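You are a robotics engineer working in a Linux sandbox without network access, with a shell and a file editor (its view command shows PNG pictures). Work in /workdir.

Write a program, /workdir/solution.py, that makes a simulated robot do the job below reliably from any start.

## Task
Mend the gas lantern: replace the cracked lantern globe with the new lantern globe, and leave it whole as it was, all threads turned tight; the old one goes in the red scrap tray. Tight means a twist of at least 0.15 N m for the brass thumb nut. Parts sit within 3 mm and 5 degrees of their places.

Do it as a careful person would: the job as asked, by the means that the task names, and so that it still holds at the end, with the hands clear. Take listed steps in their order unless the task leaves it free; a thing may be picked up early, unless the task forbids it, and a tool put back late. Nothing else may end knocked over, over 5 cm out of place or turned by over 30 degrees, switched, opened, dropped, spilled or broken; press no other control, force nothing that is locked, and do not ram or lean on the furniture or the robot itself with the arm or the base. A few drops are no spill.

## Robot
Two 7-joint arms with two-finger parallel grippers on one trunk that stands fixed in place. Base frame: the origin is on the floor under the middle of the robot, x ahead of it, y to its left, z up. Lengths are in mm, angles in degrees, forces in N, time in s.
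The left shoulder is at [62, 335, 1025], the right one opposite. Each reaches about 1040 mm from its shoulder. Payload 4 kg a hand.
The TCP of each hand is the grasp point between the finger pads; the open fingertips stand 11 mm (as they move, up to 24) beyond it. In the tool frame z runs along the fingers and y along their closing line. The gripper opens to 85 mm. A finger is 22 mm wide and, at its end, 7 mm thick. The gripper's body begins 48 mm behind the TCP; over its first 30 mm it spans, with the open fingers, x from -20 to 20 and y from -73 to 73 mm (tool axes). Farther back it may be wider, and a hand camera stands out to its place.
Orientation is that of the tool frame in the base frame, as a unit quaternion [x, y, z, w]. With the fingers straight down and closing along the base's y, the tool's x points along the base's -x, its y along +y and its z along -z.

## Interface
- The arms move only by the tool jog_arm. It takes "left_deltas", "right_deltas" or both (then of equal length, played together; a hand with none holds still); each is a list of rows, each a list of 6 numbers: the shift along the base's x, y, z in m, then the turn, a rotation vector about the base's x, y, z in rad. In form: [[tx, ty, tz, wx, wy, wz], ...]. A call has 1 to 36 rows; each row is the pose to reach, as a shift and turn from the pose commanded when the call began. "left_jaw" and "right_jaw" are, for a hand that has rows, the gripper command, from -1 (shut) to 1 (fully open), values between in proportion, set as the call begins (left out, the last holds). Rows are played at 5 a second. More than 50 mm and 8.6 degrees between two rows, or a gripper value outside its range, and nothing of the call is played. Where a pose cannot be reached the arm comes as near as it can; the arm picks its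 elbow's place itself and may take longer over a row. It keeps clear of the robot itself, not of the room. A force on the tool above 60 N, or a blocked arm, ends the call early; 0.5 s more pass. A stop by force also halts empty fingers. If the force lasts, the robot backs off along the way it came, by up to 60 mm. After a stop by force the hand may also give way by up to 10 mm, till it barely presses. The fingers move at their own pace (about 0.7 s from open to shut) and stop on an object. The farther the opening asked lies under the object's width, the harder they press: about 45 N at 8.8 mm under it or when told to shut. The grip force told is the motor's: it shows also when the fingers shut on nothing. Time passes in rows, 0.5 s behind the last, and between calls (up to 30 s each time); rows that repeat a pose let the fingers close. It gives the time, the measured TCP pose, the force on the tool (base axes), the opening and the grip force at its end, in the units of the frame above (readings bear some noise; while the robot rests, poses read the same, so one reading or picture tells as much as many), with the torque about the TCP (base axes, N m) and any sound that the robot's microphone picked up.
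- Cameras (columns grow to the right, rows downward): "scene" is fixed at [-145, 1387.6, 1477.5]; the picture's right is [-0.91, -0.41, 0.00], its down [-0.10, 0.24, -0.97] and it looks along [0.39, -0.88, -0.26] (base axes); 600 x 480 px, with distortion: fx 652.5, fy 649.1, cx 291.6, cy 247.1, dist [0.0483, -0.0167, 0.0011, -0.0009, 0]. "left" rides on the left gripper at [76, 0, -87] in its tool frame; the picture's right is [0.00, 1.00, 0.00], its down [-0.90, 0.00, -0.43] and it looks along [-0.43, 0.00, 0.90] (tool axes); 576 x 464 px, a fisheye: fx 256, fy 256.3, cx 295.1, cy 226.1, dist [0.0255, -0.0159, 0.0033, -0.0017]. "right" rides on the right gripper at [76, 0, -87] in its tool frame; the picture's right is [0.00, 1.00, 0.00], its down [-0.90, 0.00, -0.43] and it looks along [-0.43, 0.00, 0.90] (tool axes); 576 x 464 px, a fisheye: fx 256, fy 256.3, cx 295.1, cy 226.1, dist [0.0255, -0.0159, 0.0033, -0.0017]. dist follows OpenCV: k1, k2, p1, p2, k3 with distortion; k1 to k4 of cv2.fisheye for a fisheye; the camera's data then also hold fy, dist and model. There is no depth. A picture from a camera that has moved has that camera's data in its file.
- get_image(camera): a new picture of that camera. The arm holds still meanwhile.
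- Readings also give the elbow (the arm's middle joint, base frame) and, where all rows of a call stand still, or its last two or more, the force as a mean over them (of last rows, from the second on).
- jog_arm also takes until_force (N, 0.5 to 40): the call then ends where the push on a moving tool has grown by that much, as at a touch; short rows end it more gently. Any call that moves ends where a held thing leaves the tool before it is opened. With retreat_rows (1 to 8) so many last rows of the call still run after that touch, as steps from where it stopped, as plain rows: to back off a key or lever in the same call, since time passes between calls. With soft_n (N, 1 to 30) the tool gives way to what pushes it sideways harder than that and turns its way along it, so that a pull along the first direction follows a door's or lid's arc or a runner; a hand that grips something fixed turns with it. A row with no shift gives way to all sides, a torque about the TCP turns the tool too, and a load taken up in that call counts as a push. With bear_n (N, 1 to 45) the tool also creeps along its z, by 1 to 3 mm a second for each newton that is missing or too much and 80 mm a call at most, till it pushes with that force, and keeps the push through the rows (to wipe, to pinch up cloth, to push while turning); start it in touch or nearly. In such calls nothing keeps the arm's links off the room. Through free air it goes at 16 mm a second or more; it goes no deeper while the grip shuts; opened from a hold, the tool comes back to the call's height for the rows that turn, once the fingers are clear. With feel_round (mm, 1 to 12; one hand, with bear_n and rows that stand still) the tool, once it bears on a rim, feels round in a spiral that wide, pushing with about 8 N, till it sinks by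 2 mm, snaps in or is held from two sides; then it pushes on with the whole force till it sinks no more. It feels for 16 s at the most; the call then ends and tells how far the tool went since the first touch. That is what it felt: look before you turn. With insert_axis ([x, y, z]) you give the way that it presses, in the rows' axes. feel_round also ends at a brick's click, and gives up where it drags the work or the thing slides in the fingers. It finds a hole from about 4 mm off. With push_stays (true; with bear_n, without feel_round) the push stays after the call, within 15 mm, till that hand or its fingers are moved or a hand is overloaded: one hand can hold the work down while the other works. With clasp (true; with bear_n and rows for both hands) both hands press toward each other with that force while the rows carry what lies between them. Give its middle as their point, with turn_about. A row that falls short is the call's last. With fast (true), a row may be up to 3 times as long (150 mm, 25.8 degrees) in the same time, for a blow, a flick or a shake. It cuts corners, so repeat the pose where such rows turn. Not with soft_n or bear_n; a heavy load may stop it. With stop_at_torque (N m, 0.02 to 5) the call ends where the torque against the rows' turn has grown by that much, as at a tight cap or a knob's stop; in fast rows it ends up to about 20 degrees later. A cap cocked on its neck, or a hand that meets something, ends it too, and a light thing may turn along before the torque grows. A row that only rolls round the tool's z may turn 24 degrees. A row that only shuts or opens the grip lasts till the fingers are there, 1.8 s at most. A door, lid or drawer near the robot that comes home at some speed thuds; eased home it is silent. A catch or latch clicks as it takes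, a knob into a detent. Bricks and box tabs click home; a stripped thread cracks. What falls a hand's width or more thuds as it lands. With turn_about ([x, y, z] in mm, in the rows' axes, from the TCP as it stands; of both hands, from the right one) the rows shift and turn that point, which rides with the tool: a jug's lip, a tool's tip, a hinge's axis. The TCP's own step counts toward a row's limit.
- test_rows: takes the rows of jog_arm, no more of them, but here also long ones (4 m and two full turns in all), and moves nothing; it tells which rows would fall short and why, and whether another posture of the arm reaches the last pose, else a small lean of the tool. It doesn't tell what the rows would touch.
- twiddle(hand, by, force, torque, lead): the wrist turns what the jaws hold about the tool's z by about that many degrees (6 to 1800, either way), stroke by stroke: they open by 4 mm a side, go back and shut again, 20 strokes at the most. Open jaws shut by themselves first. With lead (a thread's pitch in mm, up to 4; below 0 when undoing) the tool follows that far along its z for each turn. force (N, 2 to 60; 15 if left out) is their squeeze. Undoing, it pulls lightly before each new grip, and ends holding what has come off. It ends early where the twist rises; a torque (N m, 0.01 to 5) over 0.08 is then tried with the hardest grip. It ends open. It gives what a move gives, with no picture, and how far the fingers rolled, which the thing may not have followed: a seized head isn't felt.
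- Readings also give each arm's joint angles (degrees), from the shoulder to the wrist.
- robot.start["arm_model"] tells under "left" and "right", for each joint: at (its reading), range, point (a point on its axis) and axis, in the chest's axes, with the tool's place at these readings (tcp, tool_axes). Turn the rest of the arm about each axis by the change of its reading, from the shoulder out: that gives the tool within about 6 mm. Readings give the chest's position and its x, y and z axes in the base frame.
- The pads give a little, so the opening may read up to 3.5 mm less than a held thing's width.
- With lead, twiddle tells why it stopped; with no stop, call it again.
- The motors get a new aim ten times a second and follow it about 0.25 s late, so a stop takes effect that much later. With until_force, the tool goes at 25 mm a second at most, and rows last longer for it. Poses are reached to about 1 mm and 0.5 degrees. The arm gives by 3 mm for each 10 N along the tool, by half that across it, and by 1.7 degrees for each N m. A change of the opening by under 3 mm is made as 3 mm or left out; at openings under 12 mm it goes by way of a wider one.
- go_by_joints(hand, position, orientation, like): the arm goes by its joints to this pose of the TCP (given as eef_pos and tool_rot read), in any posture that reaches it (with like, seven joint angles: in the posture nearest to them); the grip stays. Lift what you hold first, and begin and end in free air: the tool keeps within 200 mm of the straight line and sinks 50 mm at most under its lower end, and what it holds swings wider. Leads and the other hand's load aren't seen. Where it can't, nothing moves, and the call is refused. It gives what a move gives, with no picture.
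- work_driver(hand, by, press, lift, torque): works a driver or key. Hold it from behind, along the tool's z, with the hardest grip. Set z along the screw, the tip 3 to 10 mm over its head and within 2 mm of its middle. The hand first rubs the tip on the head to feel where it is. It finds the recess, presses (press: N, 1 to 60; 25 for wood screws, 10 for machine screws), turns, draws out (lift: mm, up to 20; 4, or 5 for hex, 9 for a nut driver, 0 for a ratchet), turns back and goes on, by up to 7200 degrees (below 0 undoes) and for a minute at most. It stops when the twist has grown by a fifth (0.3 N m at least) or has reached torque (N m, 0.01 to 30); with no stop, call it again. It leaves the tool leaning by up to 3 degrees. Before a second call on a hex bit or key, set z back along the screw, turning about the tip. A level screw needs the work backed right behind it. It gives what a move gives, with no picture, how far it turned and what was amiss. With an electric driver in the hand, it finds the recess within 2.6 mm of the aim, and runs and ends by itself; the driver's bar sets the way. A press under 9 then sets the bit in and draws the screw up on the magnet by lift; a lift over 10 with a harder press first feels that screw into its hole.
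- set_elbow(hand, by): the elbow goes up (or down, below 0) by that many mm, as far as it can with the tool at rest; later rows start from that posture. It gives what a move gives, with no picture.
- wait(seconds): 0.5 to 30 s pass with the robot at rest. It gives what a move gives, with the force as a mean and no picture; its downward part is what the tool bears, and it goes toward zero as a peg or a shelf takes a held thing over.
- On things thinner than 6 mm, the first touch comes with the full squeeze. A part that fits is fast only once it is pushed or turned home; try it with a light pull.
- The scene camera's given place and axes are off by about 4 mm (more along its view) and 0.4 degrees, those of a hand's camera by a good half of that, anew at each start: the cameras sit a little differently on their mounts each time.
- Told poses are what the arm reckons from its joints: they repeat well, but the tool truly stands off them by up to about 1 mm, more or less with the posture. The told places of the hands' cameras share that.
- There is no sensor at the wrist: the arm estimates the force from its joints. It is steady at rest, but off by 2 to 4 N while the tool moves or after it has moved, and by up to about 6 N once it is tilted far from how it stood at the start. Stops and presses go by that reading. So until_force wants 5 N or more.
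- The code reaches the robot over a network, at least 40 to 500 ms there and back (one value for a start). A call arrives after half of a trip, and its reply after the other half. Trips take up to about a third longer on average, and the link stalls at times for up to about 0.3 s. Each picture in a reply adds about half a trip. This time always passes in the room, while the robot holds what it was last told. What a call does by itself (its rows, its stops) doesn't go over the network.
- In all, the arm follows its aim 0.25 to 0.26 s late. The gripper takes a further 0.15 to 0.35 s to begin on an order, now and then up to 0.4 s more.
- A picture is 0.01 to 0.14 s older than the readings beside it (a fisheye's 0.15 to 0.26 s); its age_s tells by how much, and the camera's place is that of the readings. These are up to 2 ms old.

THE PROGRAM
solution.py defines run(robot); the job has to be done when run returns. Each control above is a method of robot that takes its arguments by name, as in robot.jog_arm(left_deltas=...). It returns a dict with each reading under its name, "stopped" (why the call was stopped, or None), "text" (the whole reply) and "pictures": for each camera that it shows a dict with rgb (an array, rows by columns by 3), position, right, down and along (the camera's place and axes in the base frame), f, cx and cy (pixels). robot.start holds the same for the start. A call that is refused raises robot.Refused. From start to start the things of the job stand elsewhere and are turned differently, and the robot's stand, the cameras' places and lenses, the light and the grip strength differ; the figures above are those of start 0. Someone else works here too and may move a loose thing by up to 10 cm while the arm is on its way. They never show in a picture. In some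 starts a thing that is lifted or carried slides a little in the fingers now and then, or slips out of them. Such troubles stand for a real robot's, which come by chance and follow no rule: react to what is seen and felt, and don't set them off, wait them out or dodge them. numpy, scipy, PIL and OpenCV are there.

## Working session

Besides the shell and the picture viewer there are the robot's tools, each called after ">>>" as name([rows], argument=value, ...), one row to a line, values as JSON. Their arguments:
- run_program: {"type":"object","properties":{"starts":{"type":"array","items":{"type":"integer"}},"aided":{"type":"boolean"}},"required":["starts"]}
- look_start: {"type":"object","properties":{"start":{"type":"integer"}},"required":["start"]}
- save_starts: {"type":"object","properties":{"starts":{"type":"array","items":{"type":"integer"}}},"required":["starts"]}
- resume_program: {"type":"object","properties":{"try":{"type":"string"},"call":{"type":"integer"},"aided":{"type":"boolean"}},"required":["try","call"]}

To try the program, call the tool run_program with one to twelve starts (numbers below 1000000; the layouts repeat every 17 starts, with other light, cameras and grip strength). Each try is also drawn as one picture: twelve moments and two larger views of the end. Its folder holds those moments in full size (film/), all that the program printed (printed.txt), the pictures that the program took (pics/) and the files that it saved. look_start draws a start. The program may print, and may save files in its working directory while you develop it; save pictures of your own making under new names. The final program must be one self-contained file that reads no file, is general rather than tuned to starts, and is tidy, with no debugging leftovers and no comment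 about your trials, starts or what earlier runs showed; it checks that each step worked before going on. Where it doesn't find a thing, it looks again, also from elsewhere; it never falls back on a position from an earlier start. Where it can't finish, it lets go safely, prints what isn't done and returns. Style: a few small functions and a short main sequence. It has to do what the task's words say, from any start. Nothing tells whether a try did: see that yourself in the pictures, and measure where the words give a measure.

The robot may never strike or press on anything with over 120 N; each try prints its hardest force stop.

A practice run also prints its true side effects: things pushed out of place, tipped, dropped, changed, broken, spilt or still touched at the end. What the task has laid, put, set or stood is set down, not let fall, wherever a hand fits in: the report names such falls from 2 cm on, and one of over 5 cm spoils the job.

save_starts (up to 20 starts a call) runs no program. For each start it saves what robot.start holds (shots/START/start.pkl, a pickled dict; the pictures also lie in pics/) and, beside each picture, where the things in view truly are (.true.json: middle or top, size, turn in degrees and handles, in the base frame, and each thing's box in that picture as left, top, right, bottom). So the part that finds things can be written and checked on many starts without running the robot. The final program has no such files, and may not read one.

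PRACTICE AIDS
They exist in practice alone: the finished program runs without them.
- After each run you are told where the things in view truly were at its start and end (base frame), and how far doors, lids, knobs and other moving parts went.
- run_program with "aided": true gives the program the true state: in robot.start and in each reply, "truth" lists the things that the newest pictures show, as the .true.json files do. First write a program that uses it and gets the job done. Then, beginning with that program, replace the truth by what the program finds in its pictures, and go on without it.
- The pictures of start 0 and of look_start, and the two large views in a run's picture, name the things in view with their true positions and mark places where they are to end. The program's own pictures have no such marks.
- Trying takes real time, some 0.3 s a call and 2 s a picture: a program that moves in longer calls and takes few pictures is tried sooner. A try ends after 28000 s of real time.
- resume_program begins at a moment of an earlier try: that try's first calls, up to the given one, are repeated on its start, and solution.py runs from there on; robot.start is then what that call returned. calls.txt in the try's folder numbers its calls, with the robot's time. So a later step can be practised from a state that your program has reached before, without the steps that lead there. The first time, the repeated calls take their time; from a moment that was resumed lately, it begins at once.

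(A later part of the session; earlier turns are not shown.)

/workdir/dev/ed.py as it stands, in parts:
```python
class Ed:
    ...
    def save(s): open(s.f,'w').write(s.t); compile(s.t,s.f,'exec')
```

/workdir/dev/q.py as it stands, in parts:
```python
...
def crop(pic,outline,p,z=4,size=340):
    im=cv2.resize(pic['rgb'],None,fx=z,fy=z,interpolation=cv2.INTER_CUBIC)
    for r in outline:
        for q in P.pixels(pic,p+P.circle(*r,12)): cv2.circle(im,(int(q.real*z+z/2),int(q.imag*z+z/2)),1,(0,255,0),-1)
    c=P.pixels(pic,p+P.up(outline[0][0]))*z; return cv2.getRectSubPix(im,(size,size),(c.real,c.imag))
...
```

>>> run_program(starts=[8001,8002,8003,8004,8005,8006,8007,8008,8009,8010,8011,8012])

```text
start 8001: the program ran to its end; ended at 751 s after 345 calls; force stops 0; side effects: none; picture: runs/075_start8001/film.png
truly, at the start (base frame, mm): new lantern globe middle [527.0, -262.0, 894.0], turned -146.0 degrees; lantern hood middle [505.0, -50.0, 1046.0], turned -90.0 degrees; brass thumb nut middle [505.0, -50.0, 1066.0], turned -90.0 degrees; cracked lantern globe middle [505.0, -50.0, 1006.0], turned -90.0 degrees; red scrap tray top [600.0, 179.0, 864.0], turned -99.0 degrees; purple gas lantern middle [505.0, -50.0, 964.0], turned -90.0 degrees; red scrap tray middle [600.0, 179.0, 872.0], turned -99.0 degrees; lantern leaflet middle [690.0, -187.0, 993.0], turned -92.0 degrees
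truly, at the end (base frame, mm): new lantern globe middle [505.0, -49.0, 1006.0], turned -146.0 degrees; lantern hood middle [505.0, -50.0, 1046.0], turned -91.0 degrees; brass thumb nut middle [505.0, -49.0, 1066.0], turned 69.0 degrees; cracked lantern globe middle [597.0, 183.0, 898.0], turned -89.0 degrees; red scrap tray top [600.0, 179.0, 864.0], turned -99.0 degrees; purple gas lantern middle [505.0, -49.0, 964.0], turned -90.0 degrees; lantern leaflet middle [690.0, -187.0, 993.0], turned -92.0 degrees
truly, parts that move: roti press handle turns from 0 (shut) to 80 (open) degrees: -0 at the start, -0 to -0 on the way, -0 at the end; pressure lamp air pump slides from 0 (shut) to 35 (open) mm: -0 at the start, -0 to -0 on the way, -0 at the end; pressure lamp spark button slides from 0 (shut) to 4 (open) mm: -0 at the start, -0 to -0 on the way, -0 at the end; coconut press plate slides from 0 (shut) to 122 (open) mm: 0 at the start, 0 to 0 on the way, 0 at the end; pressure lamp fuel valve turns from 0 (shut) to 120 (open) degrees: 0 at the start, 0 to 0 on the way, 0 at the end

start 8002: the program ran to its end; ended at 874 s after 347 calls; force stops 0; side effects: none; picture: runs/075_start8002/film.png
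truly, at the start (base frame, mm): new lantern globe middle [508.0, -160.0, 894.0], turned -101.0 degrees; lantern hood middle [505.0, -50.0, 1046.0], turned -90.0 degrees; brass thumb nut middle [505.0, -50.0, 1066.0], turned -90.0 degrees; cracked lantern globe middle [505.0, -50.0, 1006.0], turned -90.0 degrees; red scrap tray top [593.0, 121.0, 864.0], turned -85.0 degrees; purple gas lantern middle [505.0, -50.0, 964.0], turned -90.0 degrees; red scrap tray middle [593.0, 121.0, 872.0], turned -85.0 degrees; lantern leaflet middle [694.0, -180.0, 993.0], turned -90.0 degrees
truly, at the end (base frame, mm): new lantern globe middle [505.0, -50.0, 1006.0], turned -101.0 degrees; lantern hood middle [504.0, -50.0, 1046.0], turned -86.0 degrees; brass thumb nut middle [504.0, -49.0, 1066.0], turned 77.0 degrees; cracked lantern globe middle [591.0, 121.0, 898.0], turned -90.0 degrees; red scrap tray top [593.0, 121.0, 864.0], turned -85.0 degrees; purple gas lantern middle [504.0, -49.0, 964.0], turned -90.0 degrees; lantern leaflet middle [694.0, -180.0, 993.0], turned -90.0 degrees
truly, parts that move: roti press handle turns from 0 (shut) to 80 (open) degrees: -0 at the start, -0 to -0 on the way, -0 at the end; pressure lamp air pump slides from 0 (shut) to 35 (open) mm: -0 at the start, -0 to -0 on the way, -0 at the end; pressure lamp spark button slides from 0 (shut) to 4 (open) mm: -0 at the start, -0 to -0 on the way, -0 at the end; coconut press plate slides from 0 (shut) to 122 (open) mm: 0 at the start, 0 to 0 on the way, 0 at the end; pressure lamp fuel valve turns from 0 (shut) to 120 (open) degrees: 0 at the start, 0 to 0 on the way, 0 at the end

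start 8003: the program ran to its end; ended at 689 s after 353 calls; force stops 0; side effects: none; picture: runs/075_start8003/film.png
truly, at the start (base frame, mm): new lantern globe middle [497.0, -207.0, 894.0], turned -3.0 degrees; lantern hood middle [505.0, -50.0, 1046.0], turned -90.0 degrees; brass thumb nut middle [505.0, -50.0, 1066.0], turned -90.0 degrees; cracked lantern globe middle [505.0, -50.0, 1006.0], turned -90.0 degrees; red scrap tray top [600.0, 125.0, 864.0], turned -91.0 degrees; purple gas lantern middle [505.0, -50.0, 964.0], turned -90.0 degrees; red scrap tray middle [600.0, 125.0, 872.0], turned -91.0 degrees; lantern leaflet middle [694.0, -180.0, 993.0], turned -90.0 degrees
truly, at the end (base frame, mm): new lantern globe middle [506.0, -50.0, 1006.0], turned -3.0 degrees; lantern hood middle [506.0, -50.0, 1046.0], turned -86.0 degrees; brass thumb nut middle [506.0, -50.0, 1066.0], turned 75.0 degrees; cracked lantern globe middle [597.0, 123.0, 898.0], turned -90.0 degrees; red scrap tray top [600.0, 125.0, 864.0], turned -91.0 degrees; purple gas lantern middle [506.0, -50.0, 964.0], turned -90.0 degrees; lantern leaflet middle [694.0, -180.0, 993.0], turned -90.0 degrees
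truly, parts that move: roti press handle turns from 0 (shut) to 80 (open) degrees: -0 at the start, -0 to -0 on the way, -0 at the end; pressure lamp air pump slides from 0 (shut) to 35 (open) mm: -0 at the start, -0 to -0 on the way, -0 at the end; pressure lamp spark button slides from 0 (shut) to 4 (open) mm: -0 at the start, -0 to -0 on the way, -0 at the end; coconut press plate slides from 0 (shut) to 122 (open) mm: 0 at the start, 0 to 0 on the way, 0 at the end; pressure lamp fuel valve turns from 0 (shut) to 120 (open) degrees: 0 at the start, 0 to 0 on the way, 0 at the end

start 8004: the program ran to its end; ended at 762 s after 347 calls; force stops 0; side effects: none; picture: runs/075_start8004/film.png
truly, at the start (base frame, mm): new lantern globe middle [526.0, -131.0, 894.0], turned -166.0 degrees; lantern hood middle [505.0, 0.0, 1046.0], turned -90.0 degrees; brass thumb nut middle [505.0, 0.0, 1066.0], turned -90.0 degrees; cracked lantern globe middle [505.0, 0.0, 1006.0], turned -90.0 degrees; red scrap tray top [603.0, 183.0, 864.0], turned -82.0 degrees; purple gas lantern middle [505.0, 0.0, 964.0], turned -90.0 degrees; lantern leaflet middle [692.0, -134.0, 993.0], turned -90.0 degrees; red scrap tray middle [603.0, 183.0, 872.0], turned -82.0 degrees
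truly, at the end (base frame, mm): new lantern globe middle [504.0, 0.0, 1006.0], turned -169.0 degrees; lantern hood middle [506.0, 0.0, 1046.0], turned -92.0 degrees; brass thumb nut middle [505.0, 0.0, 1066.0], turned 103.0 degrees; cracked lantern globe middle [600.0, 183.0, 898.0], turned -91.0 degrees; red scrap tray top [603.0, 183.0, 864.0], turned -82.0 degrees; purple gas lantern middle [505.0, 0.0, 964.0], turned -90.0 degrees; lantern leaflet middle [692.0, -134.0, 993.0], turned -90.0 degrees
truly, parts that move: roti press handle turns from 0 (shut) to 80 (open) degrees: -0 at the start, -0 to -0 on the way, -0 at the end; pressure lamp air pump slides from 0 (shut) to 35 (open) mm: -0 at the start, -0 to -0 on the way, -0 at the end; pressure lamp spark button slides from 0 (shut) to 4 (open) mm: -0 at the start, -0 to -0 on the way, -0 at the end; pressure lamp fuel valve turns from 0 (shut) to 120 (open) degrees: 0 at the start, 0 to 0 on the way, 0 at the end; coconut press plate slides from 0 (shut) to 122 (open) mm: 0 at the start, 0 to 0 on the way, 0 at the end

start 8005: the program ran to its end; ended at 707 s after 347 calls; force stops 0; side effects: none; picture: runs/075_start8005/film.png
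truly, at the start (base frame, mm): new lantern globe middle [543.0, -119.0, 894.0], turned -150.0 degrees; lantern hood middle [555.0, 0.0, 1046.0], turned -90.0 degrees; brass thumb nut middle [555.0, 0.0, 1066.0], turned -90.0 degrees; cracked lantern globe middle [555.0, 0.0, 1006.0], turned -90.0 degrees; red scrap tray top [534.0, 160.0, 864.0], turned -93.0 degrees; purple gas lantern middle [555.0, 0.0, 964.0], turned -90.0 degrees; red scrap tray middle [534.0, 160.0, 872.0], turned -93.0 degrees
truly, at the end (base frame, mm): new lantern globe middle [551.0, -1.0, 1006.0], turned -150.0 degrees; lantern hood middle [553.0, -3.0, 1046.0], turned -101.0 degrees; brass thumb nut middle [552.0, -2.0, 1066.0], turned 79.0 degrees; cracked lantern globe middle [534.0, 164.0, 898.0], turned -91.0 degrees; red scrap tray top [534.0, 160.0, 864.0], turned -93.0 degrees; purple gas lantern middle [552.0, -2.0, 964.0], turned -91.0 degrees; lantern leaflet middle [739.0, -134.0, 993.0], turned -92.0 degrees; red scrap tray middle [534.0, 160.0, 872.0], turned -93.0 degrees
truly, parts that move: roti press handle turns from 0 (shut) to 80 (open) degrees: -0 at the start, -0 to -0 on the way, -0 at the end; pressure lamp air pump slides from 0 (shut) to 35 (open) mm: -0 at the start, -0 to -0 on the way, -0 at the end; pressure lamp spark button slides from 0 (shut) to 4 (open) mm: -0 at the start, -0 to -0 on the way, -0 at the end; pressure lamp fuel valve turns from 0 (shut) to 120 (open) degrees: 0 at the start, 0 to 0 on the way, 0 at the end

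start 8006: the program ran to its end; ended at 728 s after 347 calls; force stops 0; side effects: none; picture: runs/075_start8006/film.png
truly, at the start (base frame, mm): new lantern globe middle [476.0, -181.0, 894.0], turned 26.0 degrees; lantern hood middle [505.0, -50.0, 1046.0], turned -90.0 degrees; brass thumb nut middle [505.0, -50.0, 1066.0], turned -90.0 degrees; cracked lantern globe middle [505.0, -50.0, 1006.0], turned -90.0 degrees; red scrap tray top [558.0, 159.0, 864.0], turned -112.0 degrees; purple gas lantern middle [505.0, -50.0, 964.0], turned -90.0 degrees; red scrap tray middle [558.0, 159.0, 872.0], turned -112.0 degrees
truly, at the end (base frame, mm): new lantern globe middle [504.0, -51.0, 1006.0], turned 27.0 degrees; lantern hood middle [505.0, -51.0, 1046.0], turned -85.0 degrees; brass thumb nut middle [505.0, -50.0, 1066.0], turned 78.0 degrees; cracked lantern globe middle [555.0, 160.0, 898.0], turned -89.0 degrees; red scrap tray top [558.0, 159.0, 864.0], turned -112.0 degrees; purple gas lantern middle [505.0, -50.0, 964.0], turned -90.0 degrees; lantern leaflet middle [694.0, -180.0, 993.0], turned -90.0 degrees
truly, parts that move: roti press handle turns from 0 (shut) to 80 (open) degrees: -0 at the start, -0 to -0 on the way, -0 at the end; pressure lamp air pump slides from 0 (shut) to 35 (open) mm: -0 at the start, -0 to -0 on the way, -0 at the end; pressure lamp spark button slides from 0 (shut) to 4 (open) mm: -0 at the start, -0 to -0 on the way, -0 at the end; coconut press plate slides from 0 (shut) to 122 (open) mm: 0 at the start, 0 to 0 on the way, 0 at the end; pressure lamp fuel valve turns from 0 (shut) to 120 (open) degrees: 0 at the start, 0 to 0 on the way, 0 at the end

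start 8007: the program ran to its end; ended at 706 s after 347 calls; force stops 0; side effects: none; picture: runs/075_start8007/film.png
truly, at the start (base frame, mm): new lantern globe middle [477.0, -134.0, 894.0], turned -145.0 degrees; lantern hood middle [505.0, 0.0, 1046.0], turned -90.0 degrees; brass thumb nut middle [505.0, 0.0, 1066.0], turned -90.0 degrees; cracked lantern globe middle [505.0, 0.0, 1006.0], turned -90.0 degrees; red scrap tray top [596.0, 181.0, 864.0], turned -101.0 degrees; purple gas lantern middle [505.0, 0.0, 964.0], turned -90.0 degrees; red scrap tray middle [596.0, 181.0, 872.0], turned -101.0 degrees; lantern leaflet middle [694.0, -130.0, 993.0], turned -90.0 degrees
truly, at the end (base frame, mm): new lantern globe middle [508.0, 2.0, 1006.0], turned -145.0 degrees; lantern hood middle [509.0, 1.0, 1046.0], turned -96.0 degrees; brass thumb nut middle [509.0, 2.0, 1066.0], turned 84.0 degrees; cracked lantern globe middle [594.0, 186.0, 898.0], turned -89.0 degrees; red scrap tray top [596.0, 181.0, 864.0], turned -101.0 degrees; purple gas lantern middle [509.0, 2.0, 964.0], turned -88.0 degrees; lantern leaflet middle [694.0, -130.0, 993.0], turned -90.0 degrees
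truly, parts that move: roti press handle turns from 0 (shut) to 80 (open) degrees: -0 at the start, -0 to -0 on the way, -0 at the end; pressure lamp air pump slides from 0 (shut) to 35 (open) mm: -0 at the start, -0 to -0 on the way, -0 at the end; pressure lamp spark button slides from 0 (shut) to 4 (open) mm: -0 at the start, -0 to -0 on the way, -0 at the end; pressure lamp fuel valve turns from 0 (shut) to 120 (open) degrees: 0 at the start, 0 to 0 on the way, 0 at the end; coconut press plate slides from 0 (shut) to 122 (open) mm: 0 at the start, 0 to 0 on the way, 0 at the end; coconut press screw wheel turns from 0 (shut) to 360 (open) degrees: 0 at the start, 0 to 0 on the way, 0 at the end

start 8008: the program ran to its end; ended at 749 s after 347 calls; force stops 0; side effects: none; picture: runs/075_start8008/film.png
truly, at the start (base frame, mm): new lantern globe middle [532.0, -86.0, 894.0], turned 141.0 degrees; lantern hood middle [505.0, 50.0, 1046.0], turned -90.0 degrees; brass thumb nut middle [505.0, 50.0, 1066.0], turned -90.0 degrees; cracked lantern globe middle [505.0, 50.0, 1006.0], turned -90.0 degrees; red scrap tray top [532.0, 266.0, 864.0], turned -55.0 degrees; purple gas lantern middle [505.0, 50.0, 964.0], turned -90.0 degrees; red scrap tray middle [532.0, 266.0, 872.0], turned -55.0 degrees; lantern leaflet middle [694.0, -80.0, 993.0], turned -90.0 degrees
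truly, at the end (base frame, mm): new lantern globe middle [503.0, 48.0, 1006.0], turned 140.0 degrees; lantern hood middle [503.0, 49.0, 1046.0], turned -98.0 degrees; brass thumb nut middle [503.0, 48.0, 1066.0], turned 101.0 degrees; cracked lantern globe middle [530.0, 267.0, 898.0], turned -93.0 degrees; red scrap tray top [532.0, 266.0, 864.0], turned -55.0 degrees; purple gas lantern middle [503.0, 48.0, 964.0], turned -91.0 degrees; red scrap tray middle [532.0, 266.0, 872.0], turned -55.0 degrees; lantern leaflet middle [694.0, -80.0, 993.0], turned -90.0 degrees
truly, parts that move: roti press handle turns from 0 (shut) to 80 (open) degrees: -0 at the start, -0 to -0 on the way, -0 at the end; pressure lamp air pump slides from 0 (shut) to 35 (open) mm: -0 at the start, -0 to -0 on the way, -0 at the end; pressure lamp spark button slides from 0 (shut) to 4 (open) mm: -0 at the start, -0 to -0 on the way, -0 at the end; pressure lamp fuel valve turns from 0 (shut) to 120 (open) degrees: 0 at the start, 0 to 0 on the way, 0 at the end; coconut press plate slides from 0 (shut) to 122 (open) mm: 0 at the start, 0 to 0 on the way, 0 at the end; coconut press screw wheel turns from 0 (shut) to 360 (open) degrees: 0 at the start, 0 to 0 on the way, 0 at the end

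start 8009: the program ran to its end; ended at 752 s after 348 calls; force stops 0; side effects: none; picture: runs/075_start8009/film.png
truly, at the start (base frame, mm): new lantern globe middle [557.0, -166.0, 894.0], turned -47.0 degrees; lantern hood middle [555.0, 0.0, 1046.0], turned -90.0 degrees; brass thumb nut middle [555.0, 0.0, 1066.0], turned -90.0 degrees; cracked lantern globe middle [555.0, 0.0, 1006.0], turned -90.0 degrees; red scrap tray top [557.0, 232.0, 864.0], turned -77.0 degrees; purple gas lantern middle [555.0, 0.0, 964.0], turned -90.0 degrees; red scrap tray middle [557.0, 232.0, 872.0], turned -77.0 degrees
truly, at the end (base frame, mm): new lantern globe middle [556.0, -1.0, 1006.0], turned -47.0 degrees; lantern hood middle [556.0, -2.0, 1046.0], turned -83.0 degrees; brass thumb nut middle [556.0, -1.0, 1066.0], turned 89.0 degrees; cracked lantern globe middle [555.0, 232.0, 898.0], turned -90.0 degrees; red scrap tray top [557.0, 232.0, 864.0], turned -77.0 degrees; purple gas lantern middle [556.0, -1.0, 964.0], turned -90.0 degrees; lantern leaflet middle [733.0, -137.0, 993.0], turned -89.0 degrees; red scrap tray middle [557.0, 232.0, 872.0], turned -77.0 degrees
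truly, parts that move: roti press handle turns from 0 (shut) to 80 (open) degrees: -0 at the start, -0 to -0 on the way, -0 at the end; pressure lamp air pump slides from 0 (shut) to 35 (open) mm: -0 at the start, -0 to -0 on the way, -0 at the end; pressure lamp spark button slides from 0 (shut) to 4 (open) mm: -0 at the start, -0 to -0 on the way, -0 at the end; pressure lamp fuel valve turns from 0 (shut) to 120 (open) degrees: 0 at the start, 0 to 0 on the way, 0 at the end; coconut press plate slides from 0 (shut) to 122 (open) mm: 0 at the start, 0 to 0 on the way, 0 at the end

start 8010: the program ran to its end; ended at 688 s after 350 calls; force stops 0; side effects: none; picture: runs/075_start8010/film.png
truly, at the start (base frame, mm): new lantern globe middle [474.0, -146.0, 894.0], turned 155.0 degrees; lantern hood middle [505.0, 0.0, 1046.0], turned -90.0 degrees; brass thumb nut middle [505.0, 0.0, 1066.0], turned -90.0 degrees; cracked lantern globe middle [505.0, 0.0, 1006.0], turned -90.0 degrees; red scrap tray top [566.0, 223.0, 864.0], turned -107.0 degrees; purple gas lantern middle [505.0, 0.0, 964.0], turned -90.0 degrees; red scrap tray middle [566.0, 223.0, 872.0], turned -107.0 degrees; lantern leaflet middle [694.0, -130.0, 993.0], turned -90.0 degrees
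truly, at the end (base frame, mm): new lantern globe middle [503.0, -2.0, 1006.0], turned 156.0 degrees; lantern hood middle [504.0, -2.0, 1046.0], turned -97.0 degrees; brass thumb nut middle [503.0, -2.0, 1066.0], turned 69.0 degrees; cracked lantern globe middle [561.0, 225.0, 898.0], turned -90.0 degrees; red scrap tray top [566.0, 223.0, 864.0], turned -107.0 degrees; purple gas lantern middle [503.0, -2.0, 964.0], turned -91.0 degrees; lantern leaflet middle [694.0, -130.0, 993.0], turned -90.0 degrees; red scrap tray middle [566.0, 223.0, 872.0], turned -107.0 degrees
truly, parts that move: roti press handle turns from 0 (shut) to 80 (open) degrees: -0 at the start, -0 to -0 on the way, -0 at the end; pressure lamp air pump slides from 0 (shut) to 35 (open) mm: -0 at the start, -0 to -0 on the way, -0 at the end; pressure lamp spark button slides from 0 (shut) to 4 (open) mm: -0 at the start, -0 to -0 on the way, -0 at the end; pressure lamp fuel valve turns from 0 (shut) to 120 (open) degrees: 0 at the start, 0 to 0 on the way, 0 at the end; coconut press plate slides from 0 (shut) to 122 (open) mm: 0 at the start, 0 to 0 on the way, 0 at the end; coconut press screw wheel turns from 0 (shut) to 360 (open) degrees: 0 at the start, 0 to 0 on the way, 0 at the end

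start 8011: the program ran to its end; ended at 794 s after 347 calls; force stops 0; side effects: none; picture: runs/075_start8011/film.png
truly, at the start (base frame, mm): new lantern globe middle [501.0, -187.0, 894.0], turned -16.0 degrees; lantern hood middle [505.0, -50.0, 1046.0], turned -90.0 degrees; brass thumb nut middle [505.0, -50.0, 1066.0], turned -90.0 degrees; cracked lantern globe middle [505.0, -50.0, 1006.0], turned -90.0 degrees; red scrap tray top [604.0, 115.0, 864.0], turned -93.0 degrees; purple gas lantern middle [505.0, -50.0, 964.0], turned -90.0 degrees; red scrap tray middle [604.0, 115.0, 872.0], turned -93.0 degrees; lantern leaflet middle [694.0, -180.0, 993.0], turned -90.0 degrees
truly, at the end (base frame, mm): new lantern globe middle [507.0, -49.0, 1006.0], turned -18.0 degrees; lantern hood middle [507.0, -48.0, 1046.0], turned -86.0 degrees; brass thumb nut middle [507.0, -49.0, 1066.0], turned 69.0 degrees; cracked lantern globe middle [603.0, 116.0, 898.0], turned -89.0 degrees; red scrap tray top [604.0, 115.0, 864.0], turned -93.0 degrees; purple gas lantern middle [507.0, -49.0, 965.0], turned -90.0 degrees; lantern leaflet middle [694.0, -180.0, 993.0], turned -90.0 degrees
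truly, parts that move: roti press handle turns from 0 (shut) to 80 (open) degrees: -0 at the start, -0 to -0 on the way, -0 at the end; pressure lamp air pump slides from 0 (shut) to 35 (open) mm: -0 at the start, -0 to -0 on the way, -0 at the end; pressure lamp spark button slides from 0 (shut) to 4 (open) mm: -0 at the start, -0 to -0 on the way, -0 at the end; coconut press plate slides from 0 (shut) to 122 (open) mm: 0 at the start, 0 to 0 on the way, 0 at the end; pressure lamp fuel valve turns from 0 (shut) to 120 (open) degrees: 0 at the start, 0 to 0 on the way, 0 at the end

start 8012: the program ran to its end; ended at 718 s after 345 calls; force stops 0; side effects: none; picture: runs/075_start8012/film.png
truly, at the start (base frame, mm): new lantern globe middle [554.0, -237.0, 894.0], turned -109.0 degrees; lantern hood middle [555.0, -50.0, 1046.0], turned -90.0 degrees; brass thumb nut middle [555.0, -50.0, 1066.0], turned -90.0 degrees; cracked lantern globe middle [555.0, -50.0, 1006.0], turned -90.0 degrees; red scrap tray top [640.0, 184.0, 864.0], turned -84.0 degrees; purple gas lantern middle [555.0, -50.0, 964.0], turned -90.0 degrees; red scrap tray middle [640.0, 184.0, 872.0], turned -84.0 degrees
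truly, at the end (base frame, mm): new lantern globe middle [555.0, -51.0, 1006.0], turned -110.0 degrees; lantern hood middle [555.0, -52.0, 1046.0], turned -89.0 degrees; brass thumb nut middle [554.0, -51.0, 1066.0], turned 67.0 degrees; cracked lantern globe middle [639.0, 184.0, 898.0], turned -90.0 degrees; red scrap tray top [640.0, 184.0, 864.0], turned -84.0 degrees; purple gas lantern middle [554.0, -51.0, 964.0], turned -90.0 degrees; lantern leaflet middle [744.0, -180.0, 993.0], turned -90.0 degrees
truly, parts that move: roti press handle turns from 0 (shut) to 80 (open) degrees: -0 at the start, -0 to -0 on the way, -0 at the end; pressure lamp air pump slides from 0 (shut) to 35 (open) mm: -0 at the start, -0 to -0 on the way, -0 at the end; pressure lamp spark button slides from 0 (shut) to 4 (open) mm: -0 at the start, -0 to -0 on the way, -0 at the end; coconut press plate slides from 0 (shut) to 122 (open) mm: 0 at the start, 0 to 0 on the way, 0 at the end; pressure lamp fuel valve turns from 0 (shut) to 120 (open) degrees: 0 at the start, 0 to 0 on the way, 0 at the end
```

```bash
cd /workdir; cmp solution.py dev/final_075.py && echo same; for d in runs/075_*; do echo "== $d: $(wc -c < $d/printed.txt) bytes printed"; cat $d/printed.txt; grep -i twiddle $d/calls.txt | cut -c1-260; done; ls runs/075_start8001 runs/075_start8001/film; tail -22 runs/075_start8001/calls.txt | cut -c1-200
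```

```text
same
== runs/075_start8001: 0 bytes printed
331 716.9 s twiddle
332 729.0 s twiddle
== runs/075_start8002: 0 bytes printed
333 836.8 s twiddle
334 849.2 s twiddle
== runs/075_start8003: 0 bytes printed
339 658.2 s twiddle
340 669.8 s twiddle
== runs/075_start8004: 0 bytes printed
333 729.3 s twiddle
334 741.2 s twiddle
== runs/075_start8005: 0 bytes printed
333 674.0 s twiddle
334 686.0 s twiddle
== runs/075_start8006: 0 bytes printed
333 695.6 s twiddle
334 707.7 s twiddle
== runs/075_start8007: 0 bytes printed
333 674.8 s twiddle
334 686.9 s twiddle
== runs/075_start8008: 0 bytes printed
333 715.5 s twiddle
334 728.2 s twiddle
== runs/075_start8009: 0 bytes printed
334 718.2 s twiddle
335 730.5 s twiddle
== runs/075_start8010: 0 bytes printed
336 656.5 s twiddle
337 668.5 s twiddle
== runs/075_start8011: 0 bytes printed
333 759.1 s twiddle
334 771.6 s twiddle
== runs/075_start8012: 0 bytes printed
331 686.3 s twiddle
332 697.9 s twiddle
runs/075_start8001:
calls.txt
film
film.png
pics
printed.txt
solution.py

runs/075_start8001/film:
00_0s.png
01_29s.png
02_55s.png
03_100s.png
04_128s.png
05_161s.png
06_209s.png
07_267s.png
08_332s.png
09_469s.png
10_586s.png
11_751s.png
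324 650.5 s jog_arm
325 651.6 s jog_arm
326 657.2 s jog_arm
327 659.1 s jog_arm
328 660.0 s jog_arm
329 665.6 s jog_arm
330 666.5 s jog_arm
331 716.9 s twiddle
332 729.0 s twiddle
333 730.4 s jog_arm
334 731.5 s jog_arm
335 733.4 s jog_arm
336 733.6 s get_image
337 735.1 s jog_arm
338 738.5 s jog_arm
339 739.9 s jog_arm
340 740.8 s jog_arm
341 742.2 s jog_arm
342 743.5 s jog_arm
343 746.0 s jog_arm
344 748.7 s jog_arm
345 750.6 s jog_arm
```

```bash
cd /workdir; python3 - <<'E'
from PIL import Image, ImageDraw
import glob
ds=sorted(glob.glob('runs/075_*'))
W=Image.new('RGB',(4*400,3*320))
for i,d in enumerate(ds):
    im=Image.open(d+'/film.png').crop((70,600,570,1000)).resize((400,320))
    ImageDraw.Draw(im).text((4,4),d[-4:],fill='white')
    W.paste(im,(400*(i%4),320*(i//4)))
W.save('dev/ends_075.png')
E
```

```text
(no output)
```

View /workdir/dev/ends_075.png

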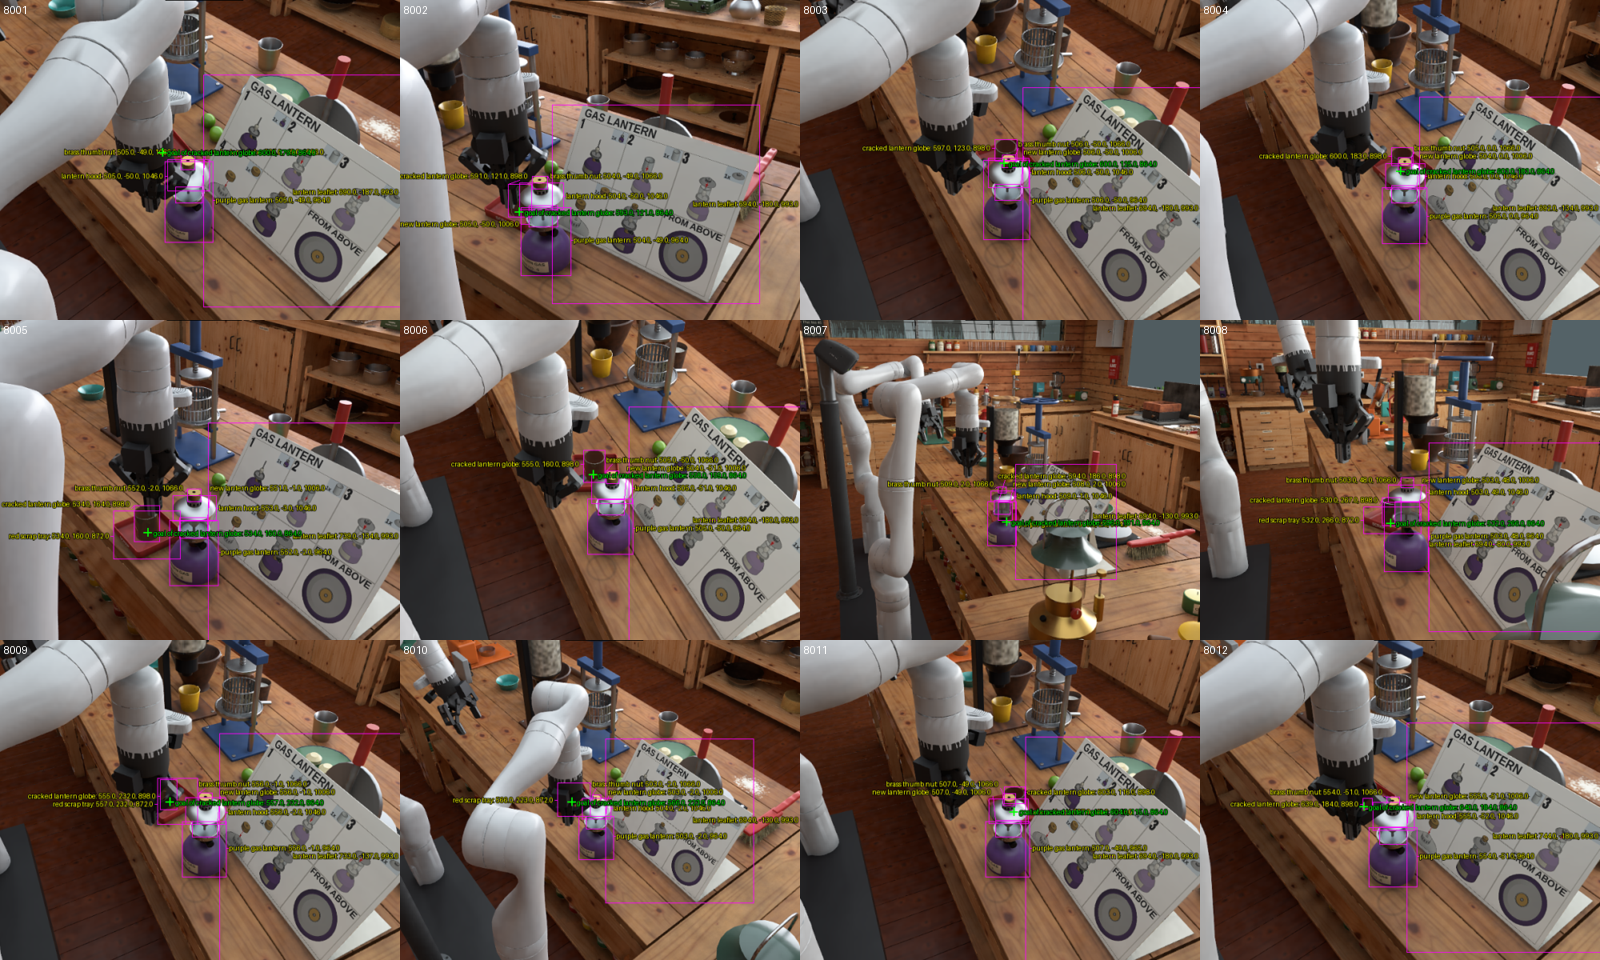

